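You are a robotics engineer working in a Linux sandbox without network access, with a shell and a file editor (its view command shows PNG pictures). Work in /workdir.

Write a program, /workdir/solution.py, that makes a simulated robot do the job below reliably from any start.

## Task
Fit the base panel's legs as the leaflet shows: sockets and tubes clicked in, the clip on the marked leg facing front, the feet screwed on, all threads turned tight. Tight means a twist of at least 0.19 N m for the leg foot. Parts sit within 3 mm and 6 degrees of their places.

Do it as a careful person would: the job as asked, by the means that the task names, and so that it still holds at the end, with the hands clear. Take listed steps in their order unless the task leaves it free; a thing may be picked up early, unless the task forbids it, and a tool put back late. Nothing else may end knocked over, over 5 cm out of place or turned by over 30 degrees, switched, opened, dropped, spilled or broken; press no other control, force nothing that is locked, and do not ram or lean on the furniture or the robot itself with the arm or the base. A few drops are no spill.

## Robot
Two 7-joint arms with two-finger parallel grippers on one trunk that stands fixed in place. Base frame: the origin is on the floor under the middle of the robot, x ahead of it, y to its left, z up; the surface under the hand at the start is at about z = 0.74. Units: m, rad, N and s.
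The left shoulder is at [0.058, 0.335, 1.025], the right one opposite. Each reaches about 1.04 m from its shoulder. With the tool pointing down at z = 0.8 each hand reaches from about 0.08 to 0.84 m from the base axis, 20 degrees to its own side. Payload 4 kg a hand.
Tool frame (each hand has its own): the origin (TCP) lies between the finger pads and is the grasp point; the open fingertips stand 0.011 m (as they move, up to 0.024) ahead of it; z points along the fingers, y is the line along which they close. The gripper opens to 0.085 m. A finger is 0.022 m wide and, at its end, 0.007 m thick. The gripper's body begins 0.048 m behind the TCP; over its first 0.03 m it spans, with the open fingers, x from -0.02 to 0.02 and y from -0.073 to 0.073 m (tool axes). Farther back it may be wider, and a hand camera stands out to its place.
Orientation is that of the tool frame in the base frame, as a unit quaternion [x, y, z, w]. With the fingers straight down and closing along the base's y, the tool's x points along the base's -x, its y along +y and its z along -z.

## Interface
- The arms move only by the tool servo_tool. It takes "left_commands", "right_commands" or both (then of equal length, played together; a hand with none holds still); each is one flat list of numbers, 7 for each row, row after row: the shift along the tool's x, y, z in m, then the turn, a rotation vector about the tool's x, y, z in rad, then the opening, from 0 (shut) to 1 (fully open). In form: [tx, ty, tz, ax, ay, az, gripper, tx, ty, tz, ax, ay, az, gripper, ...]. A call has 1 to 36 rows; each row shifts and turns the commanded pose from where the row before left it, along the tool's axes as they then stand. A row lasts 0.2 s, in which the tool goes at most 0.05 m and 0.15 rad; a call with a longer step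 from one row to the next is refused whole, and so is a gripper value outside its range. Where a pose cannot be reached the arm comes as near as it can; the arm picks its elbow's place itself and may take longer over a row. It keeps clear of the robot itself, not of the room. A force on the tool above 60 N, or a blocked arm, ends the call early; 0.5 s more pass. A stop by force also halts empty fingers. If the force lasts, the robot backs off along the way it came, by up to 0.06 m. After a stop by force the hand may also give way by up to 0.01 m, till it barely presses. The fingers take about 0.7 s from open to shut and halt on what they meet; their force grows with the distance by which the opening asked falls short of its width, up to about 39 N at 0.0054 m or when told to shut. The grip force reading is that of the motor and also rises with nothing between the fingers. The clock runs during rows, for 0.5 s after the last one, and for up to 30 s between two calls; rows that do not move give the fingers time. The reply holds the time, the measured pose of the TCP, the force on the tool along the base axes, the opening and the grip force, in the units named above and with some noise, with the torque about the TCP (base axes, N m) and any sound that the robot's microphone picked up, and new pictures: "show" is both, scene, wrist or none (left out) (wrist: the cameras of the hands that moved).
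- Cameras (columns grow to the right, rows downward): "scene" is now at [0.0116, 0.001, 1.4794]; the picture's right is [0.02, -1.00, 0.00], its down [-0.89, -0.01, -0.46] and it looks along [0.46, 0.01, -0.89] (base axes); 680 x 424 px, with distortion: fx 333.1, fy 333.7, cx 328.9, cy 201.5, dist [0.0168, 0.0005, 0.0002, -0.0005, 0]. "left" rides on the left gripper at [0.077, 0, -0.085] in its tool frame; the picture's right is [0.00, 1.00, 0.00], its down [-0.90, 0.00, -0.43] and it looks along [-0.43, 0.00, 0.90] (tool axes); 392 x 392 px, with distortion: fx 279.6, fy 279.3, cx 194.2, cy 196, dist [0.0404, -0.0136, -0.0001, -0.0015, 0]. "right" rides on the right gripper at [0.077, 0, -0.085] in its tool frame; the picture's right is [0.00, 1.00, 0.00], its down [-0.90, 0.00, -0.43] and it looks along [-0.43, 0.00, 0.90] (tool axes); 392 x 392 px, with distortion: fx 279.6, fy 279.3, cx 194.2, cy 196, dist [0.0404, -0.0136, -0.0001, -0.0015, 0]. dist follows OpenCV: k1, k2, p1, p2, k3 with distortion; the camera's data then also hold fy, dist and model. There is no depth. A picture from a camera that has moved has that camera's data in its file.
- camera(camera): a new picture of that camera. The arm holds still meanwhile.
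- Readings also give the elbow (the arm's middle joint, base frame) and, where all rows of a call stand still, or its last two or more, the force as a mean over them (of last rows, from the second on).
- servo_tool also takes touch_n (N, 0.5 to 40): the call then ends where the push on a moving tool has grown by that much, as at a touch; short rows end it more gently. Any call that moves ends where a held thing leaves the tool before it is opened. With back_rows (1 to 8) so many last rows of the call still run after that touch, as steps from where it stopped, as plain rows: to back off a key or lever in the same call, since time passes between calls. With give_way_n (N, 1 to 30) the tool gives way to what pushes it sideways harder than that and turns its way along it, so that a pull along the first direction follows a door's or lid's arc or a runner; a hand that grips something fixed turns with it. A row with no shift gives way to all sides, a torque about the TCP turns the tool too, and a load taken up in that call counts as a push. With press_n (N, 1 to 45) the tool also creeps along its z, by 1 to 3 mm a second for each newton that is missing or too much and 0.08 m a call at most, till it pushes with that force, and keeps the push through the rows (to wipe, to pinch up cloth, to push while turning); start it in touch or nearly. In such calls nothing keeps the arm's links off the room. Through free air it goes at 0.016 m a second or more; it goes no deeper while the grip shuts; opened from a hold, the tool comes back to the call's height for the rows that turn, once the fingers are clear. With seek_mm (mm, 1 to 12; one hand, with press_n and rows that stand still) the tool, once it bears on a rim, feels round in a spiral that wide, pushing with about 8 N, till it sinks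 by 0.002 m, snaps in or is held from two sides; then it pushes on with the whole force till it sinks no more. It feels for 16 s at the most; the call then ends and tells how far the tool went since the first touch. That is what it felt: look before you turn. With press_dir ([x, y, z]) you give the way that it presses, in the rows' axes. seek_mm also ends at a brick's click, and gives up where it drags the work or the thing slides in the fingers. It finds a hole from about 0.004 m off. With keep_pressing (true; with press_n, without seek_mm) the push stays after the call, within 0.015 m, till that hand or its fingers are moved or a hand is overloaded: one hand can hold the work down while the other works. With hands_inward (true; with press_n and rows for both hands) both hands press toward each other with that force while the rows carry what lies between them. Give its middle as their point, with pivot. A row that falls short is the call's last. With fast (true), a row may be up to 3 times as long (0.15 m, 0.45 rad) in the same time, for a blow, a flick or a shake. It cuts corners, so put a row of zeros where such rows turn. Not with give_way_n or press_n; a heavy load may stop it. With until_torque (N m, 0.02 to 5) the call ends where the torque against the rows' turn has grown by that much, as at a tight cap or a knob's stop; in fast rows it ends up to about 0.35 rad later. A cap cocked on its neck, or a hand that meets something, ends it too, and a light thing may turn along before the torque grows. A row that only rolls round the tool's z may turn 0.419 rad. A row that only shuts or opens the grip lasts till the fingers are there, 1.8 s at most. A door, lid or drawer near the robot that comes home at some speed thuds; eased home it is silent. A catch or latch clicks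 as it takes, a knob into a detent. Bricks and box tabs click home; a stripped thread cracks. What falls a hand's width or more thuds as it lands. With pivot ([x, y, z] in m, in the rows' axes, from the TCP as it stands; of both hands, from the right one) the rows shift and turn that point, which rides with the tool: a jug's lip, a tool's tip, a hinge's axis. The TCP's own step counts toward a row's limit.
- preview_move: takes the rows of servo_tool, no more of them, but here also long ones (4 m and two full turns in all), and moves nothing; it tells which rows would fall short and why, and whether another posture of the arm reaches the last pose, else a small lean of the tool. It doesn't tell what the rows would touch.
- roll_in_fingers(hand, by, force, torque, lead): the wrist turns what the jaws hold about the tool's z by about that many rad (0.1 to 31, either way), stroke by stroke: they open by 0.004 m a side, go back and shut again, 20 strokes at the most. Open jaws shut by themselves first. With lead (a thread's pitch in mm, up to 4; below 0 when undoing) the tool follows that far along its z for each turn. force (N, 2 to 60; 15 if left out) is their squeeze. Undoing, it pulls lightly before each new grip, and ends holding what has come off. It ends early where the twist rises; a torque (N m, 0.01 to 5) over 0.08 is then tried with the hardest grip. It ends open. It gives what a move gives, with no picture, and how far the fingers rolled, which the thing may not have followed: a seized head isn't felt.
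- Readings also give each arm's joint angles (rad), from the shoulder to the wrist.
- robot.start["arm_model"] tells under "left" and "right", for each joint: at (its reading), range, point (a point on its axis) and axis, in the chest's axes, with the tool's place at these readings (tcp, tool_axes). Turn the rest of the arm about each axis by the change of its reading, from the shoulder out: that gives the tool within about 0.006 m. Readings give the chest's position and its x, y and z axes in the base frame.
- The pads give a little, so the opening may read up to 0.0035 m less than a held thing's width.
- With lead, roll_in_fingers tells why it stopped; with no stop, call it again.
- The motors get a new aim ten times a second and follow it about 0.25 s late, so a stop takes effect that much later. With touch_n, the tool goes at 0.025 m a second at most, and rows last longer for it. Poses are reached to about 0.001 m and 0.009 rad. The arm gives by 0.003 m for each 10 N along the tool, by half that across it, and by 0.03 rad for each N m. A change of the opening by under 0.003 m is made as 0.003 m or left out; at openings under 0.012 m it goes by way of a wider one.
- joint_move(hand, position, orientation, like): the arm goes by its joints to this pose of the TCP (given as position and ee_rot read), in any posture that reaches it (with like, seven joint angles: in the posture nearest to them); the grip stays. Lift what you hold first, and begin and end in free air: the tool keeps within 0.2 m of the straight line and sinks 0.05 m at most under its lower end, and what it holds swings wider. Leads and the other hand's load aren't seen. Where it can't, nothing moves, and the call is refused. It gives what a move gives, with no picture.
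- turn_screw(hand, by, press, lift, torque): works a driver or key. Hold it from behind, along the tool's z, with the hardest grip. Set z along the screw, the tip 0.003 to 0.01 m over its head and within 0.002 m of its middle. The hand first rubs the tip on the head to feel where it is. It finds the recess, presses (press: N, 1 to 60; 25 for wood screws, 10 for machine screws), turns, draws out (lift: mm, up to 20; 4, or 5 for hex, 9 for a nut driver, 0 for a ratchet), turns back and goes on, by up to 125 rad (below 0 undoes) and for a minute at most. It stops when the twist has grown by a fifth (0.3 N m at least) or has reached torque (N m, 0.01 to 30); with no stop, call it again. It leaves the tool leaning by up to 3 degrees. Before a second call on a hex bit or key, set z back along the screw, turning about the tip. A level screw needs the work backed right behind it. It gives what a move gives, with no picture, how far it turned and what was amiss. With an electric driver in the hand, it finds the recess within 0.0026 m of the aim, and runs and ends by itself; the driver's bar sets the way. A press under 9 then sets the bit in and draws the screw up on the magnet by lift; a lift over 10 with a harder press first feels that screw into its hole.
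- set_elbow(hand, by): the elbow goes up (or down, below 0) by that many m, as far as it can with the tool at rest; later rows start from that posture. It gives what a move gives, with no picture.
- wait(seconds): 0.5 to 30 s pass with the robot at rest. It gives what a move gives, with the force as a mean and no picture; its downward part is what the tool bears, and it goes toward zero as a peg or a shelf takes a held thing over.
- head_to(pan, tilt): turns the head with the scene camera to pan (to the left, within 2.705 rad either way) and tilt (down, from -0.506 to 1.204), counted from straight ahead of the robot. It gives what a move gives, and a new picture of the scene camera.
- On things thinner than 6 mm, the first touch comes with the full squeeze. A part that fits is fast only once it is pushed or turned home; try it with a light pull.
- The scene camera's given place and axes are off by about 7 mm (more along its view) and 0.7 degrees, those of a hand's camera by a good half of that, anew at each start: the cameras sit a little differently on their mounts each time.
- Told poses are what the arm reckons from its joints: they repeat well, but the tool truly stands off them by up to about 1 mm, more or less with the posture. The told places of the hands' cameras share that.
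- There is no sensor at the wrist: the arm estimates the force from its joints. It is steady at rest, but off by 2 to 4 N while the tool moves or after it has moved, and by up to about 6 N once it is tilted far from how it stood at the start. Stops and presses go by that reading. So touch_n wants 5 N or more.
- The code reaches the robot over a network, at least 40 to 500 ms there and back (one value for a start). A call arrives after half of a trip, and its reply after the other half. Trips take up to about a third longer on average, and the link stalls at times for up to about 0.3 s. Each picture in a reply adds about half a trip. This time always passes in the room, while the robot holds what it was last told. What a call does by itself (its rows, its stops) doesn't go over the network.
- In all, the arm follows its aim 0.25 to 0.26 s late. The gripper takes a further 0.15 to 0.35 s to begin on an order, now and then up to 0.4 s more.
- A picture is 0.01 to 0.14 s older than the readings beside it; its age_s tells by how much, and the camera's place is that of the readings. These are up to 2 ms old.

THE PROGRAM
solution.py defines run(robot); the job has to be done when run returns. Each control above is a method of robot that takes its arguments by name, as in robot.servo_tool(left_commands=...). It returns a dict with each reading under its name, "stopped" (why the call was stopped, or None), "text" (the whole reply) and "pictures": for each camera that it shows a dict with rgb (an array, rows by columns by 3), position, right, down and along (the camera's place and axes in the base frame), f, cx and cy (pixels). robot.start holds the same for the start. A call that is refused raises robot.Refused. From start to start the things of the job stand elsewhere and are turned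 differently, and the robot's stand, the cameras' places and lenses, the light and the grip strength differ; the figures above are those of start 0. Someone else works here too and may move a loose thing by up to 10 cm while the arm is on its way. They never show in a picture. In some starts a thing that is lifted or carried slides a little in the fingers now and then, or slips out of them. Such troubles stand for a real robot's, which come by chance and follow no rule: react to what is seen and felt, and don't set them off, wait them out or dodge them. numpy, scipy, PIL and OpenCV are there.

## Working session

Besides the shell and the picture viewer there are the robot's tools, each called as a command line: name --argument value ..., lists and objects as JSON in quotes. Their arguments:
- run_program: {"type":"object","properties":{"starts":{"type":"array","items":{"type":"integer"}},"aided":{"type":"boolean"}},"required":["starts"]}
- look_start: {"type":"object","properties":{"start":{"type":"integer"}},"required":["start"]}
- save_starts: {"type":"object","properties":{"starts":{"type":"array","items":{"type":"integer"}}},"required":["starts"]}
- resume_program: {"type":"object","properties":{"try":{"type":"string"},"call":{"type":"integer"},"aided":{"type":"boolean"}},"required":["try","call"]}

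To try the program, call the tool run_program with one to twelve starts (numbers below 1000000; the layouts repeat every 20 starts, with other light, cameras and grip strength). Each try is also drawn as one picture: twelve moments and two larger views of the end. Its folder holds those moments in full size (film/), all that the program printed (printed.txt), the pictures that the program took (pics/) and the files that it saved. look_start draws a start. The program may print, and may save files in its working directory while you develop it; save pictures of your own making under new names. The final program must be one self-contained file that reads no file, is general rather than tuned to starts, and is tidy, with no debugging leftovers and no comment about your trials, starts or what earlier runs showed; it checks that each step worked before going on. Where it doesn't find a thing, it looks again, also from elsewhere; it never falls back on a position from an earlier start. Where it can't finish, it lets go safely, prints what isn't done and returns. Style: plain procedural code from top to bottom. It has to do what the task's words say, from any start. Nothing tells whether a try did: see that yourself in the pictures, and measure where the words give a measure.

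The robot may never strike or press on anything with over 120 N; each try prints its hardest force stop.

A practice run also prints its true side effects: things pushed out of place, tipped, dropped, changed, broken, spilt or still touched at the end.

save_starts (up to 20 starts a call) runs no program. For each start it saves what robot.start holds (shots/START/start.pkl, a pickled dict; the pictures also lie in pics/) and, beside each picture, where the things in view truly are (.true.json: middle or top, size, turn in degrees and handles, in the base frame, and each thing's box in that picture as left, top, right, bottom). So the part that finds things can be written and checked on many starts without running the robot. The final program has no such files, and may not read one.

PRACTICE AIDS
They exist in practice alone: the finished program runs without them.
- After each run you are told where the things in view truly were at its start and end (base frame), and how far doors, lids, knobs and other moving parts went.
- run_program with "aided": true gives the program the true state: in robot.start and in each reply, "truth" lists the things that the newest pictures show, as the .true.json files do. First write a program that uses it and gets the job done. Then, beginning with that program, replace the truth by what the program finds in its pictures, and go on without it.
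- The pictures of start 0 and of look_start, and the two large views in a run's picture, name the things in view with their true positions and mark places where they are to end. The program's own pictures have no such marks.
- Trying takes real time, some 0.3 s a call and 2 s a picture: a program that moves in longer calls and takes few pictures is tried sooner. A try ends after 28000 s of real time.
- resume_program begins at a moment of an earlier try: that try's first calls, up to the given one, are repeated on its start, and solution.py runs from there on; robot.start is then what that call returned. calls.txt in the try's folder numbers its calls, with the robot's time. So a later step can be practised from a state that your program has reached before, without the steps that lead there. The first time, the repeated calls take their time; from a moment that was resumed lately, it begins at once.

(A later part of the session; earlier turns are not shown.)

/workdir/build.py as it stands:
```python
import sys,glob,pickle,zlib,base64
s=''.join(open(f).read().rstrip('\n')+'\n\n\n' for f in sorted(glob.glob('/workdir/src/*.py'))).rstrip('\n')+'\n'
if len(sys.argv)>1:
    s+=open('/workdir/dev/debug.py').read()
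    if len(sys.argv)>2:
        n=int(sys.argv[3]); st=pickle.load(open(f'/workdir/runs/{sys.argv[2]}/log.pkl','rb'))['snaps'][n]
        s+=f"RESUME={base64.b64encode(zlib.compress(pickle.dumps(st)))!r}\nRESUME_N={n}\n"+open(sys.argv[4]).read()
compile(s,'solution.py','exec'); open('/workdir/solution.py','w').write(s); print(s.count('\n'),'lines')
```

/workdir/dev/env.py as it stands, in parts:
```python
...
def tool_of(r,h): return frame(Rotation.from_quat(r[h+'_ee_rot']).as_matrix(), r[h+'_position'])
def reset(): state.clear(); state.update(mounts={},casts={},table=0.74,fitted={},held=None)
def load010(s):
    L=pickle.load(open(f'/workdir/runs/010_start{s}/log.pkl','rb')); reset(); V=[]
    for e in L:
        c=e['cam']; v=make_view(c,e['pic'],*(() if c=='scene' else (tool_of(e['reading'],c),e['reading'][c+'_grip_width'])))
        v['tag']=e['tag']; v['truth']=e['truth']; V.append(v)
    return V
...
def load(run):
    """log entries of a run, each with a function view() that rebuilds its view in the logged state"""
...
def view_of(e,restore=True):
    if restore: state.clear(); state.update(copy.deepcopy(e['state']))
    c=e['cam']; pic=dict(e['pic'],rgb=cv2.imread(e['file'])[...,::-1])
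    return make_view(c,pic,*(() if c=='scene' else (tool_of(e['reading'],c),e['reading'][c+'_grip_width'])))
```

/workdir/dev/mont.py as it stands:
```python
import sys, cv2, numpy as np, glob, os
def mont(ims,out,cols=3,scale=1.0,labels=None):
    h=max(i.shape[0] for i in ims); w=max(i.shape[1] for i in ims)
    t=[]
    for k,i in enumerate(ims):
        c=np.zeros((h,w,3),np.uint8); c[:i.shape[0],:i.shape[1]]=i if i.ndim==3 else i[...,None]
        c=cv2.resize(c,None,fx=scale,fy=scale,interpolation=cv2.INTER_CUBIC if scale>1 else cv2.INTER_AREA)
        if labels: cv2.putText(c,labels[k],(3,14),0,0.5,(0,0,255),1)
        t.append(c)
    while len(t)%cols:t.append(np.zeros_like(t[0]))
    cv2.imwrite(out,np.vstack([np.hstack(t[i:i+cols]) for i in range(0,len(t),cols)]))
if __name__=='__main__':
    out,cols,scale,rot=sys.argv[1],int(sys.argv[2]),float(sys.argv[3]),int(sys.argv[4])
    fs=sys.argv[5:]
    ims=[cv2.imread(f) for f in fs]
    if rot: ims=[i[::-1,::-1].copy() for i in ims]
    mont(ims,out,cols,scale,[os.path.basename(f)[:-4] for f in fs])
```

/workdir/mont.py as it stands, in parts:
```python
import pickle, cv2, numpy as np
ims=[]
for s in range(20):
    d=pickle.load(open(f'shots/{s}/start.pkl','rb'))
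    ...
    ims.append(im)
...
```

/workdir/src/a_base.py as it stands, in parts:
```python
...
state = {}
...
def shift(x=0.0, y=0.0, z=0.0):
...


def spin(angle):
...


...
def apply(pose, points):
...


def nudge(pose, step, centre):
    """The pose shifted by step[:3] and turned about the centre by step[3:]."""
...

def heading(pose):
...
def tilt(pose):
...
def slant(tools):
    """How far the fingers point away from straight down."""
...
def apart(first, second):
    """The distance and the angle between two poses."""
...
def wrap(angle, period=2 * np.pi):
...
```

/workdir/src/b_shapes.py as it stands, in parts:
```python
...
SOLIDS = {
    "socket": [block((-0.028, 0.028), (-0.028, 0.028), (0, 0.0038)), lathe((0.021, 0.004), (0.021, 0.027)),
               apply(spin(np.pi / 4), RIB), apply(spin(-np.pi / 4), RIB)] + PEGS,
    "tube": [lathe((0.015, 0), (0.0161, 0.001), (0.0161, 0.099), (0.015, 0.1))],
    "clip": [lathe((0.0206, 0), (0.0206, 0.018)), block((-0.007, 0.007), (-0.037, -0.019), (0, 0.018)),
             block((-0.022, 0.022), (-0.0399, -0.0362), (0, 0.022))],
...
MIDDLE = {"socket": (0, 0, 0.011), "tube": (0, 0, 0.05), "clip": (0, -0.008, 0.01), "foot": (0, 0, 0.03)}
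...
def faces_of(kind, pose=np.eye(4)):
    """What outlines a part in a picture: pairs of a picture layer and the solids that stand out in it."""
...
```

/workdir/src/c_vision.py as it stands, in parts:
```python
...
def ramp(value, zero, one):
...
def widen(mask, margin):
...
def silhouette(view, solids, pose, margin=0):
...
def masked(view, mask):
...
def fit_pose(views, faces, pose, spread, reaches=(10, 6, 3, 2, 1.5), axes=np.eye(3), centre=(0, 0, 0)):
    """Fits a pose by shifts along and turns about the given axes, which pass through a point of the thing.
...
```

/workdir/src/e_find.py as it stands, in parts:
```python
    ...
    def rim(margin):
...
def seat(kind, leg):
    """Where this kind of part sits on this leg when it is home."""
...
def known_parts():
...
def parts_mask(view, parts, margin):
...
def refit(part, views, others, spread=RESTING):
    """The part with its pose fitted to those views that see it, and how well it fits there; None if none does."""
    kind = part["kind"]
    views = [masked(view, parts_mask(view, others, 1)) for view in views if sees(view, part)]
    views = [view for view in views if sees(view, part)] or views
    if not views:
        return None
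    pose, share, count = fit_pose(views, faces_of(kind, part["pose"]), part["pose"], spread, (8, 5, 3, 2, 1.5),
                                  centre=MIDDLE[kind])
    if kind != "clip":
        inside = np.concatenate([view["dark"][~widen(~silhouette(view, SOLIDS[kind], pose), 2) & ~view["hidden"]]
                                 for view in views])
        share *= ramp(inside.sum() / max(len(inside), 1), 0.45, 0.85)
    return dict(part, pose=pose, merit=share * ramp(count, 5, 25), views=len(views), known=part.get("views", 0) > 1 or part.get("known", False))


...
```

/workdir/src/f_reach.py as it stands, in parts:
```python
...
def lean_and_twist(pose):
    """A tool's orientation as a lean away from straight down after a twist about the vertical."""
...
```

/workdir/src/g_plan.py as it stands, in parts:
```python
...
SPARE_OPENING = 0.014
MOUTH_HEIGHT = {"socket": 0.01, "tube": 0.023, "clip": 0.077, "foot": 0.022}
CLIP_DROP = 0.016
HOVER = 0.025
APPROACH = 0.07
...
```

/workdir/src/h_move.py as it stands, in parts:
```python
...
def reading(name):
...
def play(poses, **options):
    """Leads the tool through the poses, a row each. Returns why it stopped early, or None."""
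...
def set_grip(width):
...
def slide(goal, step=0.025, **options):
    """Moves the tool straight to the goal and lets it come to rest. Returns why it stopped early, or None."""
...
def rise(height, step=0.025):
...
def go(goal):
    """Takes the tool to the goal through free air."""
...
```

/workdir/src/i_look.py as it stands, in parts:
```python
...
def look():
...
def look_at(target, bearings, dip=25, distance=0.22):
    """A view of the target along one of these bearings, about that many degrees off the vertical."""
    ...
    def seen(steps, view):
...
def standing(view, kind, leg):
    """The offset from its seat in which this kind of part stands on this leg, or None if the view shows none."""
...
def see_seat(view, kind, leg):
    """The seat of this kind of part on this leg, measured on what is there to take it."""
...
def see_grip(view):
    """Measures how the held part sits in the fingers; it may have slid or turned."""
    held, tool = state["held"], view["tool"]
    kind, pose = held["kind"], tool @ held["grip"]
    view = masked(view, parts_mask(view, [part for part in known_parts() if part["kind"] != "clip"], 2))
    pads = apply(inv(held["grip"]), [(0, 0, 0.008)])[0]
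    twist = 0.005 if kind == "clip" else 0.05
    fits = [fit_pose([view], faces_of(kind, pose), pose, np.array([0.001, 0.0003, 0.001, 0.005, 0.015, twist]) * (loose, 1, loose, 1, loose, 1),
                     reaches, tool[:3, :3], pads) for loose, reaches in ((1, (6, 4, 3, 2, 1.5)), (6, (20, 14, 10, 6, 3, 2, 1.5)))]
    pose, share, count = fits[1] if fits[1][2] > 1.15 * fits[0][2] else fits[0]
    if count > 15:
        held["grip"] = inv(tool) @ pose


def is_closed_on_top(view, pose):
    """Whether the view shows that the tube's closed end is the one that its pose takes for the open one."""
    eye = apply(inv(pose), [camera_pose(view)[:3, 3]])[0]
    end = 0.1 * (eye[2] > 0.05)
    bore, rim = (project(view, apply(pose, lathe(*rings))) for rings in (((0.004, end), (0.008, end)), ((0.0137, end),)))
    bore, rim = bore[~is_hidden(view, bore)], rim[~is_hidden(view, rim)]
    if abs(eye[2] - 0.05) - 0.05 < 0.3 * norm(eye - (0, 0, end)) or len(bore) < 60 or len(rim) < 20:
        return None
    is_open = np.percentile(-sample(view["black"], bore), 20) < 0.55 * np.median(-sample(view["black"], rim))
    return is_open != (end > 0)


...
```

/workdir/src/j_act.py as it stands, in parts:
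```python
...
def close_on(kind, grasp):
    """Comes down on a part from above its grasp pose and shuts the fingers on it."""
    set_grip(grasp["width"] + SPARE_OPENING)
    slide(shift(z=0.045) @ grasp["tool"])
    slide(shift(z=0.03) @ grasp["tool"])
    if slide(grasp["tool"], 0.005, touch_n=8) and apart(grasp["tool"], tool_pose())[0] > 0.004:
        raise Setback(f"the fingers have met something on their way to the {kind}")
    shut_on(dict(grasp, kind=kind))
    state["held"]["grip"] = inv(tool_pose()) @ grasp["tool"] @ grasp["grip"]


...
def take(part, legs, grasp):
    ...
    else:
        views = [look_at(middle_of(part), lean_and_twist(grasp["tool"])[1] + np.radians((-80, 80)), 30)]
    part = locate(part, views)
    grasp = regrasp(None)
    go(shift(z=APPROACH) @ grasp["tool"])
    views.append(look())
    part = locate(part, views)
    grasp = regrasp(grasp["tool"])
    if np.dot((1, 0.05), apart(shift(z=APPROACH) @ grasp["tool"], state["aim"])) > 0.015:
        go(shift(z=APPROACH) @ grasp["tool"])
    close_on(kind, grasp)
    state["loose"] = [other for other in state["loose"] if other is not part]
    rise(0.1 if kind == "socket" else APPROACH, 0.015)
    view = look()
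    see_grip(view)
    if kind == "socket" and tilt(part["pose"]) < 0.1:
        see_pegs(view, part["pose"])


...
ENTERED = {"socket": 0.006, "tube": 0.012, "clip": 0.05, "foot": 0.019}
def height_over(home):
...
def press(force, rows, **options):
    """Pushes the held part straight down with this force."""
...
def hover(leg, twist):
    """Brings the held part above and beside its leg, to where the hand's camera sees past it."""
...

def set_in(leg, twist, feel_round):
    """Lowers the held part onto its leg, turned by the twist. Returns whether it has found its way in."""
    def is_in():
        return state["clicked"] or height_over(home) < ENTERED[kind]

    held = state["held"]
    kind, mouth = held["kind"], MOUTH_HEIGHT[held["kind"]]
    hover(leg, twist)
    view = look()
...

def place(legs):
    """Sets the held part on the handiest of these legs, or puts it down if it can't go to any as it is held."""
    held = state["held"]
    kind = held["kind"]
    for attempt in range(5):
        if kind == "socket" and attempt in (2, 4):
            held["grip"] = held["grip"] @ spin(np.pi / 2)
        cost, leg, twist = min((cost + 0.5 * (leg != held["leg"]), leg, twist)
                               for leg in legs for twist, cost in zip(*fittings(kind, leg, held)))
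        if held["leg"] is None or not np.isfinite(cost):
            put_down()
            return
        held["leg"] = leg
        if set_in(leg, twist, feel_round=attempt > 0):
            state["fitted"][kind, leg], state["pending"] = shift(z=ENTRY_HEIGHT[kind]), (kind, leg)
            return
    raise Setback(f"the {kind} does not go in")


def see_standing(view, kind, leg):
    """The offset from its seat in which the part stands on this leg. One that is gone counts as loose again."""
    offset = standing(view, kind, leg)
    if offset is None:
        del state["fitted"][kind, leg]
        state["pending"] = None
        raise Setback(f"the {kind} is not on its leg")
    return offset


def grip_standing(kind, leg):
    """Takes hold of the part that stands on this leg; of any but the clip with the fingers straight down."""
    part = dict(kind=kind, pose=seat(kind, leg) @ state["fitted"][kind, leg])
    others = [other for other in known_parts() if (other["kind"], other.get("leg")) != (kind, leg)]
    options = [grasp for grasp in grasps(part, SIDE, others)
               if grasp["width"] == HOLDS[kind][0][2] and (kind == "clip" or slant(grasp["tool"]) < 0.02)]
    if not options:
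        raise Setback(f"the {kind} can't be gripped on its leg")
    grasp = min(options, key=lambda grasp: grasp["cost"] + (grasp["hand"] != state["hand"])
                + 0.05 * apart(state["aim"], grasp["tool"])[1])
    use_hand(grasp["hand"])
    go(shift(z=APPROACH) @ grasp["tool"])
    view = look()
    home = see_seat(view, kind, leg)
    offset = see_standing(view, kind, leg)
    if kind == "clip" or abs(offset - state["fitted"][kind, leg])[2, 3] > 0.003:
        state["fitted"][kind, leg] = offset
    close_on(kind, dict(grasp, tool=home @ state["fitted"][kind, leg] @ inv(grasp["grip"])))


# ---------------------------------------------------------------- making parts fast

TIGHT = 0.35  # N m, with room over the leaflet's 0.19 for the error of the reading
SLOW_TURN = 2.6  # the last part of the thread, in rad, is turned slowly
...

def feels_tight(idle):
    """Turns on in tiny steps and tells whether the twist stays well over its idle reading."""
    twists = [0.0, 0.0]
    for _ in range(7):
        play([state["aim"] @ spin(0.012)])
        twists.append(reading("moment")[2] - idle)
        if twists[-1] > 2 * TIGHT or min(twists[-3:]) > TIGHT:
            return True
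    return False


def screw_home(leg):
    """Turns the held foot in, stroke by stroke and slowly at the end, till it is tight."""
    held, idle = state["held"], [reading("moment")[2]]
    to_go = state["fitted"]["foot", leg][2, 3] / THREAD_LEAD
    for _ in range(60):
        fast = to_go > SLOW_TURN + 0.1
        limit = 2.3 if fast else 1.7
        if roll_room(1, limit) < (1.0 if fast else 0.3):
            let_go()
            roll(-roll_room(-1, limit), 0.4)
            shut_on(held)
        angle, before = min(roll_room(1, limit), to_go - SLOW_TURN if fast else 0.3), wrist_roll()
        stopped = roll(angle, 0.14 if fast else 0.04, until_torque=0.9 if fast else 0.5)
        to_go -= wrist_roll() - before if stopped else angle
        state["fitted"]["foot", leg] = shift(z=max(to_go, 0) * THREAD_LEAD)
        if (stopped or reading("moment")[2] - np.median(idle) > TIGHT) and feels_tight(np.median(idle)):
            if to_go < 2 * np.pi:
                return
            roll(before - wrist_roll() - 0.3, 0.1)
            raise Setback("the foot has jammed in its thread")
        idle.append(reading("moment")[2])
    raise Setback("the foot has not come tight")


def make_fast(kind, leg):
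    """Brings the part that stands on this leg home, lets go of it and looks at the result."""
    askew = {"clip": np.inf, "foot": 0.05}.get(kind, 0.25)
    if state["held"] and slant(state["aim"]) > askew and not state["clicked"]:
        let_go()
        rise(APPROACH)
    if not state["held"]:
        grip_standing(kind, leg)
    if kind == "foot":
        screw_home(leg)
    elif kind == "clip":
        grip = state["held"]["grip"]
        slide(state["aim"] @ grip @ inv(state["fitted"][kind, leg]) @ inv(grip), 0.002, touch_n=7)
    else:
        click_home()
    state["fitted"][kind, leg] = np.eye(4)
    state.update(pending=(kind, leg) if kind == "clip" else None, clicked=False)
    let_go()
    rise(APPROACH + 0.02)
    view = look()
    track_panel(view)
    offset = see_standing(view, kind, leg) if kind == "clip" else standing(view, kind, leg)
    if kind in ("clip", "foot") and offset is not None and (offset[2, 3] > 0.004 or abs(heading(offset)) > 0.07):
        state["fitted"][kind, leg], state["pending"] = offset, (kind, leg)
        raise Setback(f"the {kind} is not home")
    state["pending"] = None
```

View /workdir/v/see.png

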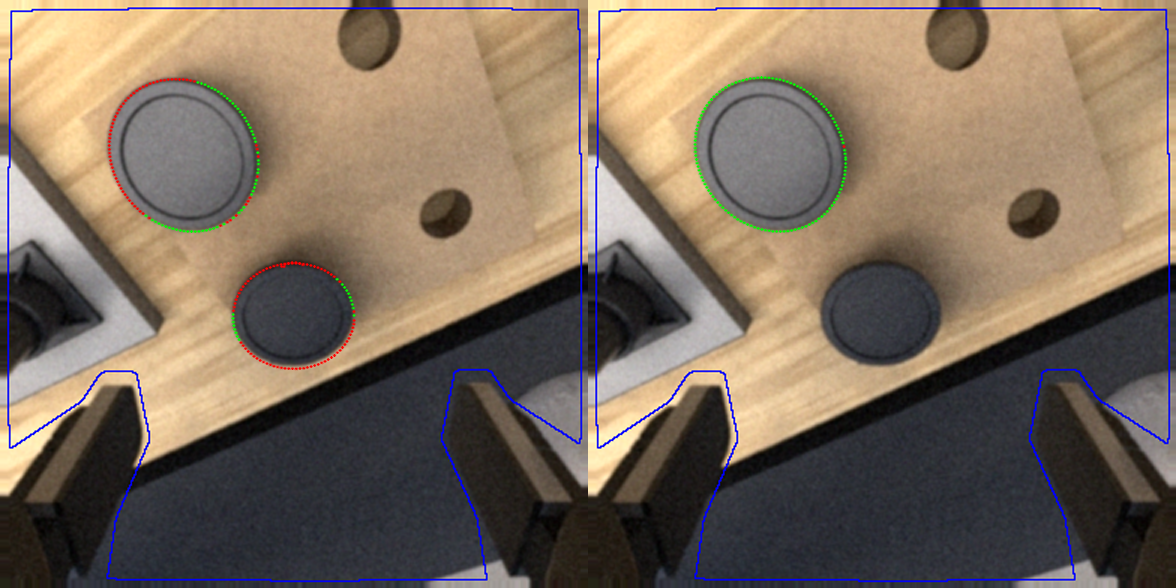

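```bash
cd /workdir; python - <<'EOF'
p='/workdir/src/e_find.py'; s=open(p).read()
old=s[s.index('        inside = np.concatenate([view["dark"]'):s.index('        share *= ramp(inside.sum()')]
s=s.replace(old,'''        glare = 0.8 if kind == "foot" else 0.5  # flat black faces shine grey against the light
        inside = np.concatenate([(view["dark"] + glare * view["pale"])[~widen(~silhouette(view, SOLIDS[kind], pose), 2)
                                                                        & ~view["hidden"]] for view in views])
''')
open(p,'w').write(s)

p='/workdir/src/i_look.py'; s=open(p).read()
a=s.index('    pads = apply(inv(held["grip"])'); b=s.index('def is_closed_on_top')
s=s[:a]+'''    pads = np.array([0.0, 0.0, 0.008])
    spread = np.array([0.001, 0.0003, 0.001, 0.005, 0.015, 0.005 if kind == "clip" else 0.05])

    def fit(slip, looseness, reaches):
        start = tool @ nudge(held["grip"], slip, pads)
        return fit_pose([view], faces_of(kind, start), start, spread * (looseness, 1, looseness, 1, looseness, 1),
                        reaches, tool[:3, :3], apply(inv(start) @ tool, [pads])[0])

    slips = np.diag([0.006, 0, 0.008, 0, 0.15, 0.1 * (kind == "socket")])
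    slips = np.unique(np.vstack([slips, -slips]), axis=0)
    still = fit(np.zeros(6), 1, (6, 4, 3, 2, 1.5))
    slid = max((fit(slip, 5, (10, 8, 6, 4, 3, 2, 1.5)) for slip in slips), key=lambda found: found[2])
    pose, _, count = slid if slid[2] > 1.2 * still[2] else still
    if count > 15:
        held["grip"] = inv(tool) @ pose


'''+s[b:]
s=s.replace('''    kind, pose = held["kind"], tool @ held["grip"]
    view = masked(view, parts_mask(view, [part for part in known_parts() if part["kind"] != "clip"], 2))
''','''    kind = held["kind"]
    view = masked(view, parts_mask(view, [part for part in known_parts() if part["kind"] != "clip"], 2))
''')
open(p,'w').write(s)

p='/workdir/src/j_act.py'; s=open(p).read()
a=s.index('def set_in('); b=s.index('def place(')
s=s[:a]+'''def is_in(home):
    return state["clicked"] or height_over(home) < ENTERED[state["held"]["kind"]]


def lower(home, twist):
    """Lowers the held part onto its seat from just over the mouth, with a light push if it catches on the rim."""
    kind = state["held"]["kind"]
    tool = home @ spin(twist) @ inv(state["held"]["grip"])
    lowest = shift(z=CLIP_DROP if kind == "clip" else -0.003) @ tool
    slide(shift(z=MOUTH_HEIGHT[kind] + 0.005) @ tool)
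    slide(lowest, 0.003, touch_n=7)
    if not is_in(home):
        press(12, 6)
    if kind == "clip" and CLIP_DROP + 0.003 < height_over(home) < MOUTH_HEIGHT[kind] - 0.004:
        slide(shift(z=lowest[2, 3] - state["aim"][2, 3]) @ state["aim"], 0.003, touch_n=12)


def set_in(leg, twist, feel_round):
    """Sets the held part on its leg, turned by the twist. Returns whether it has found its way in.

    A part that catches because it has slid in the fingers is aimed anew.
    """
    held = state["held"]
    kind, mouth = held["kind"], MOUTH_HEIGHT[held["kind"]]
    hover(leg, twist)
    view = look()
    see_grip(view)
    home = see_seat(view, kind, leg)
    go(shift(z=mouth + 0.016) @ home @ spin(twist) @ inv(held["grip"]))
    state["clicked"] = False
    for again in (True, True, False):
        grip = held["grip"]
        lower(home, twist)
        if not is_in(home):
            see_grip(look())
        if is_in(home) or not again or np.dot((1, 0.03), apart(grip, held["grip"])) < 0.002:
            break
        rise(0.008)
    if feel_round and not is_in(home):
        press(12, 6, seek_mm=3)
    if is_in(home):
        return True
    rise(mouth + HOVER - height_over(home), 0.01)
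    return False


'''+s[b:]
s=s.replace('''        if kind == "socket" and attempt in (2, 4):
            held["grip"] = held["grip"] @ spin(np.pi / 2)
''','''        if kind == "socket" and attempt:
            held["grip"] = held["grip"] @ spin(np.pi / 2)  # its hidden pegs may stand the other way
''').replace("feel_round=attempt > 0","feel_round=attempt > 1")
s=s.replace('''    offset = standing(view, kind, leg)
    if offset is None:
        del state''','''    offset = standing(view, kind, leg)
    if offset is None:
        bearings = lean_and_twist(state["aim"])[1] + np.radians((-90, 90))
        offset = standing(look_at(apply(seat(kind, leg), [MIDDLE[kind]])[0], bearings, 35), kind, leg)
    if offset is None:
        del state''')
s=s.replace('''        state["fitted"][kind, leg] = offset
    close_on(kind, dict(grasp, tool=home''','''        state["fitted"][kind, leg] = offset
    if np.dot((1, 0.05), apart(shift(z=APPROACH) @ grasp["tool"], state["aim"])) > 0.015:
        go(shift(z=APPROACH) @ grasp["tool"])
    close_on(kind, dict(grasp, tool=home''')
# the approach check moves into close_on
s=s.replace('''    if np.dot((1, 0.05), apart(shift(z=APPROACH) @ grasp["tool"], state["aim"])) > 0.015:
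        go(shift(z=APPROACH) @ grasp["tool"])
''','')
s=s.replace('''    set_grip(grasp["width"] + SPARE_OPENING)
    slide(shift(z=0.045) @ grasp["tool"])
''','''    if np.dot((1, 0.05), apart(shift(z=APPROACH) @ grasp["tool"], state["aim"])) > 0.015:
        go(shift(z=APPROACH) @ grasp["tool"])
    set_grip(grasp["width"] + SPARE_OPENING)
    slide(shift(z=0.045) @ grasp["tool"])
''')
s=s.replace('''TIGHT = 0.35  # N m, with room over the leaflet's 0.19 for the error of the reading''','''TIGHT = 0.5  # N m; 0.19 are asked for, and the reading may be off by 0.3''')
a=s.index('def feels_tight'); b=s.index('def screw_home')
s=s[:a]+'''def feels_tight(idle):
    """Turns on in tiny steps and tells whether the twist climbs, or stays, well over its idle reading."""
    twists = [0.0] * 3
    for _ in range(7):
        play([state["aim"] @ spin(0.012)])
        twists.append(reading("moment")[2] - idle)
        if twists[-1] > TIGHT + 0.2 or min(twists[-4:]) > TIGHT:
            return True
    return False


'''+s[b:]
s=s.replace("abs(heading(offset)) > 0.07","abs(heading(offset)) > 0.05")
open(p,'w').write(s)
EOF
cd dev; cat t_find.py | head -30; (OPENBLAS_NUM_THREADS=1 timeout 500 python t_find.py w 0 1 2 3 4 5 6 7 8 9 2>&1 | cut -c1-200 | tail -14) 
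```

```text
from env import *
ims=[]
mode=sys.argv[1]
for s in map(int,sys.argv[2:]):
    V=load010(s); calib(V); T=V[0]['truth']; P=true_parts(T); t0=time.time()
    state.update(loose=[],boards=[])
    lf=find_leaflet(V[0]); state['furniture']=([lf] if lf else []); state['top'],c=find_table(V[0]); state['furniture']+=c
    vs=[v for v in V if v['tag'] in (('scene',) if mode=='s' else ('scene','survey','cal'))]
    t1=time.time()
    update_parts(vs); state['boards']=find_boards(V[0]); t2=time.time()
    o=[]
    for p in P:
        c=[q for q in state['loose'] if q['kind']==p['kind']]
        ref=lambda q: apply(q['pose'],[(0,0,.024) if q['kind']=='foot' else MIDDLE[q['kind']]])[0]
        if not c: o.append(p['kind']+' MISSING'); continue
        q=min(c,key=lambda q:norm(ref(q)-ref(p))); e=norm(ref(q)-ref(p))*1e3; dt=abs(np.degrees(tilt(q['pose']))-p['tilt'])
        o.append(f"{p['kind'][0]}{e:.0f}/{q['merit']*100:.0f}"+(f' TILT{dt:.0f}' if dt>5 else '')+(' BAD' if e>5 else ''))
    b=[f"{min([norm(x['pose'][:3,3]-t['centre']) for x in state['boards']]+[1])*1e3:.1f}" for t in T if 'board' in t['name']]
    print(s,f'{t1-t0:.1f}s {t2-t1:.1f}s',len(state['loose']),*o,'boards',len(state['boards']),*b)
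    im=show(V[0],[(faces_of(q['kind']),q['pose']) for q in state['loose']]+[([('white',[box_solid(b)])],b['pose']) for b in state['boards']+state['furniture']+[state['top']]],1.5)
    ims.append(im[0:520,60:960])
    if len(sys.argv)<7: print([(q["kind"],middle_of(q).round(2),round(q["merit"],2),q["views"]) for q in state["loose"] if min(norm(middle_of(q)-middle_of(p)) for p in P)>0.01])
mont(ims[:6],'/workdir/v/a.png',3,0.7)
Traceback (most recent call last):
  File "/workdir/dev/t_find.py", line 10, in <module>
    update_parts(vs); state['boards']=find_boards(V[0]); t2=time.time()
    ~~~~~~~~~~~~^^^^
  File "<string>", line 714, in update_parts
  File "<string>", line 687, in unfitted
  File "<string>", line 682, in open_legs
KeyError: 'marked'
```

```bash
cd /workdir/dev; sed -i "s/def reset(): state.clear(); state.update(mounts={},casts={},table=0.74,fitted={},held=None)/def reset(): state.clear(); state.update(mounts={},casts={},table=0.74,fitted={},held=None,marked=None,failed=[],hand=None,pending=None)/" env.py; (OPENBLAS_NUM_THREADS=1 timeout 500 python t_find.py w 0 1 2 3 4 5 6 7 8 9 2>&1 | cut -c1-200 | tail -14) & 
cat > t_grip.py <<'EOF'
from env import *
# replays see_grip on logged pictures and prints the in-hand error against the truth
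REF = {'socket': (0, 0, 0.009), 'tube': (0, 0, 0.05), 'clip': (0, -0.0098, 0.011), 'foot': (0, 0, 0.024)}
E={k:[] for k in REF}; t0=time.time(); n=0
for run in sys.argv[1:]:
  for e in load(run):
    if e['state']['held'] and e['cam']!='scene' and e['truth']:
        v=view_of(e); h=state['held']; see_grip(v); n+=1; pose=v['tool']@h['grip']; c=apply(pose,[REF[h['kind']]])[0]
        T=[t for t in e['truth'] if t['name'].endswith(h['kind'])]
        if not T: continue
        t=min(T,key=lambda t:norm(t['centre']-c)); err=v['tool'][:3,:3].T@(c-t['centre'])*1e3
        dy=np.degrees(wrap(heading(pose)-np.radians(t['yaw']),np.pi/2)) if h['kind'] in('socket','clip') and t['tilt']<10 else 0
        E[h['kind']].append([*err,np.degrees(tilt(pose))-t['tilt'],dy])
        if norm(err[:2])>2.2 or abs(err[2])>4 or abs(dy)>2: print(run,e['n'],h['kind'],np.round(E[h['kind']][-1],1),'lean',round(np.degrees(slant(h['grip']))))
for k,v in E.items(): print(k,len(v),np.mean(v,0).round(1),np.std(v,0).round(1))
print((time.time()-t0)/n)
EOF
OPENBLAS_NUM_THREADS=1 python t_grip.py 015_start0 015_start1 015_start2 015_start3; wait
```

```text
015_start3 191 tube [ 2.2  0.7 -2.3  0.5  0. ] lean 2
socket 41 [-0.4  0.1 -0.6  0.2 -0. ] [0.4 0.4 0.4 0.3 0.2]
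tube 38 [ 0.6 -0.1 -1.6  0.2  0. ] [0.7 0.5 0.8 0.5 0. ]
clip 9 [-0.7 -0.1  0.7  0.1 -0. ] [0.4 0.5 0.5 0.8 0.2]
foot 32 [ 0.7  0.  -0.5 -0.   0. ] [0.4 0.4 0.5 0.7 0. ]
0.09099411368370056
0 0.3s 5.8s 13 c1/92 s1/81 t1/93 f1/71 s0/93 t2/98 f1/91 s1/93 t1/99 f2/94 s1/90 t1/85 f1/94 boards 2 0.3
1 0.3s 4.5s 13 c1/96 s1/92 t1/90 f1/79 s1/90 t1/91 f1/88 s0/88 t1/99 f1/91 s1/95 t1/96 f1/91 boards 2 1.0
2 0.3s 4.7s 13 c2/88 s0/81 t1/93 f1/83 s1/94 t1/94 f1/89 s1/89 t0/71 f0/74 s1/89 t1/99 f1/96 boards 2 0.7
3 0.3s 4.6s 13 c1/91 s2/84 t2/93 f1/93 s2/94 t1/92 f0/96 s2/85 t2/95 f1/83 s2/94 t0/96 f1/87 boards 2 1.4
4 0.3s 4.8s 13 c1/92 s1/84 t1/94 f1/90 s1/96 t1/94 f2/74 s1/87 t1/92 f2/98 s1/96 t1/97 f1/81 boards 2 1.3
5 0.3s 4.2s 13 c1/89 s1/86 t1/97 f1/79 s1/91 t1/98 f1/87 s2/91 t1/95 f0/79 s1/91 t1/98 f1/97 boards 2 1.8
6 0.3s 4.6s 13 c1/90 s1/87 t1/91 f1/86 s1/96 t2/94 f1/90 s1/87 t1/93 f1/98 s1/94 t1/98 f1/91 boards 2 0.6
7 0.3s 5.3s 13 c2/83 s1/82 t0/90 f1/94 s1/94 t1/96 f1/79 s0/86 t51/98 TILT90 BAD f1/91 s1/94 t1/94 f1/94 boards 2 0.3
8 0.3s 4.9s 13 c0/89 s1/87 t0/97 f1/83 s1/95 t1/94 f1/84 s1/87 t1/87 f2/89 s1/93 t1/96 f2/94 boards 2 0.3
9 0.3s 5.9s 13 c1/91 s1/87 t1/98 f1/75 s1/93 t1/94 f1/94 s0/86 t1/98 f1/82 s1/93 t1/96 f0/98 boards 2 0.8
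```

```bash
cd /workdir/dev; cat > t_dbg.py <<'EOF'
from env import *
V=load010(7); seen=set()
for i,v in enumerate(V):
    for t in v['truth']:
        k=(tuple(np.round(t['centre'],2)),t['tilt'])
        if 'tube' in t['name'] and k not in seen: seen.add(k); print(i,v['tag'],t['centre'],t['tilt'])
EOF
OPENBLAS_NUM_THREADS=1 python t_dbg.py; cd ..; python build.py d
```

```text
0 scene [0.613, 0.304, 0.79] 0
0 scene [0.605, -0.197, 0.79] 0
0 scene [0.622, 0.37, 0.79] 0
0 scene [0.691, -0.346, 0.756] 90
1873 lines
```

run_program --starts '[4,5,6,7,8,9,10,11]' --aided true

```text
start 4: the program ran to its end; ended at 1357 s after 515 calls; force stops 0; side effects: none; picture: runs/016_start4/film.png
truly, at the start (base frame, m): unit base panel middle [0.388, -0.119, 0.749], turned -88.0 degrees; leg clip middle [0.513, 0.237, 0.751], turned -113.0 degrees; leg socket middle [0.288, 0.271, 0.761], turned -91.0 degrees; leg tube middle [0.491, 0.133, 0.756], turned -137.0 degrees; leg foot middle [0.24, -0.381, 0.764], turned 8.0 degrees; leg socket middle [0.286, 0.186, 0.761], turned -91.0 degrees; leg tube middle [0.483, -0.356, 0.756], turned -23.0 degrees; leg foot middle [0.267, -0.564, 0.759], turned 87.0 degrees; leg socket middle [0.373, 0.269, 0.761], turned -91.0 degrees; leg tube middle [0.57, 0.161, 0.79], turned -98.0 degrees; leg foot middle [0.652, -0.448, 0.764], turned -128.0 degrees; leg socket middle [0.371, 0.184, 0.761], turned -91.0 degrees; leg tube middle [0.535, -0.547, 0.756], turned -155.0 degrees; leg foot middle [0.369, -0.499, 0.767], turned -95.0 degrees; foot board middle [0.331, -0.453, 0.752], turned -95.0 degrees; leaflet middle [0.69, -0.141, 0.873], turned -101.0 degrees
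truly, at the end (base frame, m): unit base panel middle [0.389, -0.118, 0.749], turned -91.0 degrees; leg clip middle [0.291, 0.018, 0.797], turned -87.0 degrees; leg socket middle [0.478, -0.254, 0.767], turned -91.0 degrees; leg tube middle [0.301, 0.018, 0.813], turned 59.0 degrees; leg foot middle [0.298, -0.252, 0.865], turned 20.0 degrees; leg socket middle [0.301, 0.018, 0.767], turned -91.0 degrees; leg tube middle [0.481, 0.016, 0.813], turned 44.0 degrees; leg foot middle [0.481, 0.016, 0.865], turned 119.0 degrees; leg socket middle [0.481, 0.016, 0.767], turned 89.0 degrees; leg tube middle [0.298, -0.252, 0.813], turned 24.0 degrees; leg foot middle [0.478, -0.254, 0.865], turned -8.0 degrees; leg socket middle [0.298, -0.252, 0.767], turned -91.0 degrees; leg tube middle [0.478, -0.254, 0.813], turned -92.0 degrees; leg foot middle [0.301, 0.018, 0.865], turned 22.0 degrees; foot board middle [0.331, -0.453, 0.752], turned -95.0 degrees
Setback: no foot is in sight and in reach.
All sockets, tubes, the clip and the feet are fitted.
fitted 13 t 1357.0 calls 515

start 5: the program ran to its end; ended at 1159 s after 500 calls; force stops 0; side effects: none; picture: runs/016_start5/film.png
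truly, at the start (base frame, m): unit base panel middle [0.447, 0.038, 0.749], turned -86.0 degrees; leg clip middle [0.553, 0.445, 0.751], turned -69.0 degrees; leg socket middle [0.351, 0.4, 0.761], turned -108.0 degrees; leg tube middle [0.604, 0.269, 0.79], turned -73.0 degrees; leg foot middle [0.428, -0.373, 0.764], turned 104.0 degrees; leg socket middle [0.325, 0.319, 0.761], turned -108.0 degrees; leg tube middle [0.599, -0.21, 0.756], turned -26.0 degrees; leg foot middle [0.298, -0.39, 0.764], turned 128.0 degrees; leg socket middle [0.431, 0.374, 0.761], turned -108.0 degrees; leg tube middle [0.58, 0.346, 0.79], turned -66.0 degrees; leg foot middle [0.4, -0.226, 0.767], turned -91.0 degrees; leg socket middle [0.406, 0.293, 0.761], turned -108.0 degrees; leg tube middle [0.542, -0.383, 0.756], turned 167.0 degrees; leg foot middle [0.606, -0.307, 0.764], turned -123.0 degrees; foot board middle [0.357, -0.268, 0.752], turned -91.0 degrees; leaflet middle [0.775, 0.143, 0.873], turned -92.0 degrees
truly, at the end (base frame, m): unit base panel middle [0.449, 0.039, 0.749], turned -89.0 degrees; leg clip middle [0.347, 0.171, 0.797], turned -89.0 degrees; leg socket middle [0.362, -0.098, 0.767], turned -89.0 degrees; leg tube middle [0.356, 0.172, 0.813], turned -161.0 degrees; leg foot middle [0.362, -0.098, 0.865], turned 130.0 degrees; leg socket middle [0.356, 0.172, 0.767], turned 91.0 degrees; leg tube middle [0.536, 0.176, 0.813], turned 62.0 degrees; leg foot middle [0.542, -0.094, 0.865], turned 39.0 degrees; leg socket middle [0.542, -0.094, 0.767], turned -89.0 degrees; leg tube middle [0.362, -0.098, 0.813], turned 131.0 degrees; leg foot middle [0.536, 0.176, 0.865], turned 32.0 degrees; leg socket middle [0.536, 0.176, 0.767], turned -89.0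 degrees; leg tube middle [0.542, -0.094, 0.813], turned -58.0 degrees; leg foot middle [0.356, 0.172, 0.865], turned 1.0 degrees; socket board middle [0.378, 0.346, 0.746], turned -108.0 degrees
Setback: the tube is not where it was.
Setback: the clip is not home.
All sockets, tubes, the clip and the feet are fitted.
fitted 13 t 1159.1 calls 500

start 6: the program ran to its end; ended at 719 s after 351 calls; force stops 0; side effects: none; picture: runs/016_start6/film.png
truly, at the start (base frame, m): unit base panel middle [0.47, 0.045, 0.749], turned -86.0 degrees; leg clip middle [0.569, 0.464, 0.751], turned -65.0 degrees; leg socket middle [0.299, 0.379, 0.761], turned -92.0 degrees; leg tube middle [0.55, 0.296, 0.79], turned -105.0 degrees; leg foot middle [0.292, -0.297, 0.764], turned -95.0 degrees; leg socket middle [0.296, 0.294, 0.761], turned -92.0 degrees; leg tube middle [0.517, -0.181, 0.79], turned -78.0 degrees; leg foot middle [0.372, -0.412, 0.764], turned 50.0 degrees; leg socket middle [0.384, 0.376, 0.761], turned -92.0 degrees; leg tube middle [0.465, 0.271, 0.79], turned -98.0 degrees; leg foot middle [0.659, -0.229, 0.764], turned -39.0 degrees; leg socket middle [0.381, 0.292, 0.761], turned -92.0 degrees; leg tube middle [0.534, -0.306, 0.756], turned 173.0 degrees; leg foot middle [0.473, -0.382, 0.764], turned -175.0 degrees; foot board middle [0.385, -0.25, 0.752], turned -86.0 degrees; socket board middle [0.34, 0.335, 0.746], turned -92.0 degrees
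truly, at the end (base frame, m): unit base panel middle [0.471, 0.045, 0.749], turned -87.0 degrees; leg clip middle [0.569, 0.464, 0.751], turned -65.0 degrees; leg socket middle [0.553, 0.185, 0.767], turned 93.0 degrees; leg tube middle [0.55, 0.296, 0.79], turned -105.0 degrees; leg foot middle [0.292, -0.297, 0.764], turned -95.0 degrees; leg socket middle [0.373, 0.174, 0.767], turned -86.0 degrees; leg tube middle [0.517, -0.181, 0.79], turned -78.0 degrees; leg foot middle [0.372, -0.412, 0.764], turned 50.0 degrees; leg socket middle [0.389, -0.096, 0.767], turned 93.0 degrees; leg tube middle [0.465, 0.271, 0.79], turned -98.0 degrees; leg foot middle [0.659, -0.229, 0.764], turned -39.0 degrees; leg socket middle [0.569, -0.085, 0.767], turned -87.0 degrees; leg tube middle [0.553, 0.185, 0.813], turned 86.0 degrees; leg foot middle [0.473, -0.382, 0.764], turned -175.0 degrees; socket board middle [0.34, 0.335, 0.746], turned -92.0 degrees
Setback: the tube has not clicked in.
Setback: the tube has not clicked in.
Setback: the tube has not clicked in.
Setback: the tube has not clicked in.
Setback: the tube has not clicked in.
Setback: the tube has not clicked in.
Setback: the tube has not clicked in.
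Not fitted: 4 x tube, 1 x clip, 4 x foot.
fitted 5 t 719.0 calls 351

start 7: the program ran to its end; ended at 1228 s after 542 calls; force stops 0; side effects: none; picture: runs/016_start7/film.png
truly, at the start (base frame, m): unit base panel middle [0.486, 0.04, 0.749], turned -88.0 degrees; leg clip middle [0.57, 0.458, 0.751], turned -48.0 degrees; leg socket middle [0.317, 0.39, 0.761], turned -76.0 degrees; leg tube middle [0.613, 0.304, 0.79], turned -59.0 degrees; leg foot middle [0.455, -0.425, 0.764], turned 57.0 degrees; leg socket middle [0.337, 0.308, 0.761], turned -76.0 degrees; leg tube middle [0.605, -0.197, 0.79], turned -73.0 degrees; leg foot middle [0.318, -0.364, 0.759], turned -11.0 degrees; leg socket middle [0.399, 0.41, 0.761], turned -76.0 degrees; leg tube middle [0.622, 0.37, 0.79], turned -99.0 degrees; leg foot middle [0.494, -0.205, 0.759], turned -95.0 degrees; leg socket middle [0.419, 0.328, 0.761], turned -76.0 degrees; leg tube middle [0.691, -0.346, 0.756], turned -12.0 degrees; leg foot middle [0.545, -0.305, 0.764], turned -44.0 degrees; foot board middle [0.376, -0.253, 0.752], turned -90.0 degrees; leaflet middle [0.782, -0.019, 0.873], turned -101.0 degrees
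truly, at the end (base frame, m): unit base panel middle [0.482, 0.043, 0.749], turned -93.0 degrees; leg clip middle [0.389, 0.182, 0.797], turned -92.0 degrees; leg socket middle [0.579, 0.174, 0.767], turned 87.0 degrees; leg tube middle [0.579, 0.174, 0.813], turned 59.0 degrees; leg foot middle [0.386, -0.087, 0.865], turned 42.0 degrees; leg socket middle [0.386, -0.087, 0.767], turned -93.0 degrees; leg tube middle [0.565, -0.096, 0.813], turned 118.0 degrees; leg foot middle [0.565, -0.096, 0.865], turned -174.0 degrees; leg socket middle [0.399, 0.182, 0.767], turned 87.0 degrees; leg tube middle [0.386, -0.087, 0.813], turned 45.0 degrees; leg foot middle [0.399, 0.182, 0.865], turned -98.0 degrees; leg socket middle [0.565, -0.096, 0.767], turned -93.0 degrees; leg tube middle [0.399, 0.182, 0.813], turned 135.0 degrees; leg foot middle [0.579, 0.174, 0.865], turned 71.0 degrees; socket board middle [0.368, 0.359, 0.746], turned -76.0 degrees
Setback: the tube has slipped out of the fingers.
Setback: the tube is not where it was.
All sockets, tubes, the clip and the feet are fitted.
fitted 13 t 1228.0 calls 542

start 8: the program ran to its end; ended at 1413 s after 634 calls; force stops 0; side effects: none; picture: runs/016_start8/film.png
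truly, at the start (base frame, m): unit base panel middle [0.499, 0.06, 0.749], turned 177.0 degrees; leg clip middle [0.7, 0.392, 0.751], turned -73.0 degrees; leg socket middle [0.334, 0.396, 0.761], turned -87.0 degrees; leg tube middle [0.672, 0.277, 0.79], turned -74.0 degrees; leg foot middle [0.455, -0.156, 0.764], turned 93.0 degrees; leg socket middle [0.338, 0.311, 0.761], turned -87.0 degrees; leg tube middle [0.633, -0.215, 0.756], turned -157.0 degrees; leg foot middle [0.402, -0.313, 0.767], turned -90.0 degrees; leg socket middle [0.419, 0.399, 0.761], turned -87.0 degrees; leg tube middle [0.609, 0.305, 0.756], turned 78.0 degrees; leg foot middle [0.611, -0.382, 0.764], turned -6.0 degrees; leg socket middle [0.422, 0.315, 0.761], turned -87.0 degrees; leg tube middle [0.6, -0.289, 0.79], turned -101.0 degrees; leg foot middle [0.51, -0.444, 0.764], turned 144.0 degrees; foot board middle [0.445, -0.27, 0.752], turned -90.0 degrees; socket board middle [0.378, 0.355, 0.746], turned -87.0 degrees
truly, at the end (base frame, m): unit base panel middle [0.499, 0.057, 0.749], turned 174.0 degrees; leg clip middle [0.644, 0.142, 0.797], turned 172.0 degrees; leg socket middle [0.643, 0.132, 0.767], turned -6.0 degrees; leg tube middle [0.355, -0.018, 0.813], turned 106.0 degrees; leg foot middle [0.355, -0.018, 0.865], turned 106.0 degrees; leg socket middle [0.624, -0.047, 0.767], turned -6.0 degrees; leg tube middle [0.374, 0.161, 0.813], turned 62.0 degrees; leg foot middle [0.643, 0.132, 0.865], turned -7.0 degrees; leg socket middle [0.355, -0.018, 0.767], turned 174.0 degrees; leg tube middle [0.643, 0.132, 0.813], turned 98.0 degrees; leg foot middle [0.624, -0.047, 0.865], turned -39.0 degrees; leg socket middle [0.374, 0.161, 0.767], turned -6.0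 degrees; leg tube middle [0.624, -0.047, 0.813], turned -85.0 degrees; leg foot middle [0.374, 0.161, 0.865], turned 167.0 degrees; socket board middle [0.378, 0.355, 0.746], turned -87.0 degrees
Setback: the socket has slipped out of the fingers.
Setback: the socket has slipped out of the fingers.
Setback: the fingers have missed the foot.
All sockets, tubes, the clip and the feet are fitted.
fitted 13 t 1412.6 calls 634

start 9: the program ran to its end; ended at 1418 s after 600 calls; force stops 0; side effects: none; picture: runs/016_start9/film.png
truly, at the start (base frame, m): unit base panel middle [0.365, 0.027, 0.749], turned -95.0 degrees; leg clip middle [0.361, 0.462, 0.751], turned -117.0 degrees; leg socket middle [0.261, 0.374, 0.761], turned -97.0 degrees; leg tube middle [0.51, 0.282, 0.756], turned -161.0 degrees; leg foot middle [0.498, -0.399, 0.764], turned 116.0 degrees; leg socket middle [0.25, 0.29, 0.761], turned -97.0 degrees; leg tube middle [0.485, -0.224, 0.79], turned -124.0 degrees; leg foot middle [0.377, -0.426, 0.764], turned 110.0 degrees; leg socket middle [0.345, 0.364, 0.761], turned -97.0 degrees; leg tube middle [0.467, 0.359, 0.756], turned -10.0 degrees; leg foot middle [0.374, -0.226, 0.767], turned -90.0 degrees; leg socket middle [0.334, 0.279, 0.761], turned -97.0 degrees; leg tube middle [0.52, -0.285, 0.79], turned -105.0 degrees; leg foot middle [0.656, -0.255, 0.764], turned -29.0 degrees; leaflet middle [0.734, 0.074, 0.873], turned -87.0 degrees; foot board middle [0.332, -0.268, 0.752], turned -90.0 degrees
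truly, at the end (base frame, m): unit base panel middle [0.346, 0.018, 0.749], turned -102.0 degrees; leg clip middle [0.277, 0.17, 0.797], turned -92.0 degrees; leg socket middle [0.462, 0.131, 0.767], turned -102.0 degrees; leg tube middle [0.462, 0.131, 0.813], turned 33.0 degrees; leg foot middle [0.286, 0.169, 0.865], turned 25.0 degrees; leg socket middle [0.286, 0.169, 0.767], turned -102.0 degrees; leg tube middle [0.406, -0.132, 0.813], turned 161.0 degrees; leg foot middle [0.406, -0.132, 0.865], turned 4.0 degrees; leg socket middle [0.406, -0.132, 0.767], turned -102.0 degrees; leg tube middle [0.286, 0.169, 0.813], turned 103.0 degrees; leg foot middle [0.23, -0.095, 0.865], turned 18.0 degrees; leg socket middle [0.23, -0.095, 0.767], turned -102.0 degrees; leg tube middle [0.23, -0.095, 0.813], turned -5.0 degrees; leg foot middle [0.462, 0.131, 0.865], turned 78.0 degrees; socket board middle [0.298, 0.327, 0.746], turned -97.0 degrees
Setback: the foot is not where it was.
All sockets, tubes, the clip and the feet are fitted.
fitted 13 t 1417.5 calls 600

start 10: the program ran to its end; ended at 1436 s after 667 calls; force stops 0; side effects: none; picture: runs/016_start10/film.png
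truly, at the start (base frame, m): unit base panel middle [0.387, 0.016, 0.749], turned -91.0 degrees; leg clip middle [0.486, 0.456, 0.751], turned -66.0 degrees; leg socket middle [0.274, 0.379, 0.761], turned -90.0 degrees; leg tube middle [0.494, 0.267, 0.756], turned 106.0 degrees; leg foot middle [0.464, -0.282, 0.759], turned -58.0 degrees; leg socket middle [0.274, 0.294, 0.761], turned -90.0 degrees; leg tube middle [0.49, -0.213, 0.757], turned 122.0 degrees; leg foot middle [0.246, -0.3, 0.764], turned 14.0 degrees; leg socket middle [0.359, 0.38, 0.761], turned -90.0 degrees; leg tube middle [0.512, 0.362, 0.756], turned 167.0 degrees; leg foot middle [0.248, -0.394, 0.764], turned 175.0 degrees; leg socket middle [0.359, 0.295, 0.761], turned -90.0 degrees; leg tube middle [0.593, -0.383, 0.756], turned 111.0 degrees; leg foot middle [0.502, -0.391, 0.764], turned 155.0 degrees; foot board middle [0.345, -0.27, 0.752], turned -90.0 degrees; socket board middle [0.316, 0.337, 0.746], turned -90.0 degrees
truly, at the end (base frame, m): unit base panel middle [0.365, 0.009, 0.749], turned -100.0 degrees; leg clip middle [0.291, 0.158, 0.797], turned -90.0 degrees; leg socket middle [0.301, 0.158, 0.767], turned 80.0 degrees; leg tube middle [0.253, -0.108, 0.813], turned 33.0 degrees; leg foot middle [0.478, 0.126, 0.865], turned -27.0 degrees; leg socket middle [0.253, -0.108, 0.767], turned -100.0 degrees; leg tube middle [0.478, 0.126, 0.813], turned 136.0 degrees; leg foot middle [0.253, -0.108, 0.865], turned -96.0 degrees; leg socket middle [0.43, -0.14, 0.767], turned -100.0 degrees; leg tube middle [0.301, 0.158, 0.813], turned 51.0 degrees; leg foot middle [0.301, 0.158, 0.865], turned -81.0 degrees; leg socket middle [0.478, 0.126, 0.767], turned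 80.0 degrees; leg tube middle [0.43, -0.14, 0.813], turned -90.0 degrees; leg foot middle [0.43, -0.14, 0.865], turned -144.0 degrees; socket board middle [0.316, 0.337, 0.746], turned -90.0 degrees
Setback: the tube has slipped out of the fingers.
Setback: the clip is not home.
Setback: the fingers have missed the foot.
Setback: the foot is not on its leg.
All sockets, tubes, the clip and the feet are fitted.
fitted 13 t 1435.5 calls 667

start 11: the program ran to its end; ended at 735 s after 332 calls; force stops 0; side effects: none; picture: runs/016_start11/film.png
truly, at the start (base frame, m): unit base panel middle [0.401, -0.006, 0.749], turned -86.0 degrees; leg clip middle [0.496, 0.397, 0.751], turned -89.0 degrees; leg socket middle [0.282, 0.329, 0.761], turned -83.0 degrees; leg tube middle [0.454, 0.263, 0.79], turned -94.0 degrees; leg foot middle [0.355, -0.439, 0.764], turned 0.0 degrees; leg socket middle [0.293, 0.244, 0.761], turned -83.0 degrees; leg tube middle [0.5, -0.232, 0.756], turned -3.0 degrees; leg foot middle [0.228, -0.323, 0.764], turned -88.0 degrees; leg socket middle [0.366, 0.339, 0.761], turned -83.0 degrees; leg tube middle [0.517, 0.252, 0.79], turned -74.0 degrees; leg foot middle [0.657, -0.308, 0.764], turned -163.0 degrees; leg socket middle [0.377, 0.255, 0.761], turned -83.0 degrees; leg tube middle [0.485, -0.318, 0.756], turned 19.0 degrees; leg foot middle [0.47, -0.449, 0.764], turned -28.0 degrees; socket board middle [0.329, 0.292, 0.746], turned -83.0 degrees; foot board middle [0.328, -0.314, 0.752], turned -90.0 degrees
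truly, at the end (base frame, m): unit base panel middle [0.401, -0.005, 0.749], turned -86.0 degrees; leg clip middle [0.496, 0.397, 0.751], turned -89.0 degrees; leg socket middle [0.301, 0.123, 0.767], turned -86.0 degrees; leg tube middle [0.5, -0.134, 0.813], turned 28.0 degrees; leg foot middle [0.355, -0.439, 0.764], turned 0.0 degrees; leg socket middle [0.481, 0.136, 0.767], turned 94.0 degrees; leg tube middle [0.481, 0.136, 0.813], turned 139.0 degrees; leg foot middle [0.228, -0.323, 0.764], turned -88.0 degrees; leg socket middle [0.321, -0.147, 0.767], turned -86.0 degrees; leg tube middle [0.321, -0.147, 0.813], turned 38.0 degrees; leg foot middle [0.657, -0.308, 0.764], turned -163.0 degrees; leg socket middle [0.5, -0.134, 0.767], turned 94.0 degrees; leg tube middle [0.46, -0.388, 0.756], turned -65.0 degrees; leg foot middle [0.47, -0.449, 0.764], turned -28.0 degrees
Setback: the fingers have missed the tube.
Setback: the tube can't be gripped where it is.
Setback: no tube is in sight and in reach.
Setback: no tube is in sight and in reach.
Setback: no tube is in sight and in reach.
Setback: no tube is in sight and in reach.
Setback: no tube is in sight and in reach.
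Setback: no tube is in sight and in reach.
Setback: no tube is in sight and in reach.
Not fitted: 1 x tube, 1 x clip, 4 x foot.
fitted 7 t 734.2 calls 332
```

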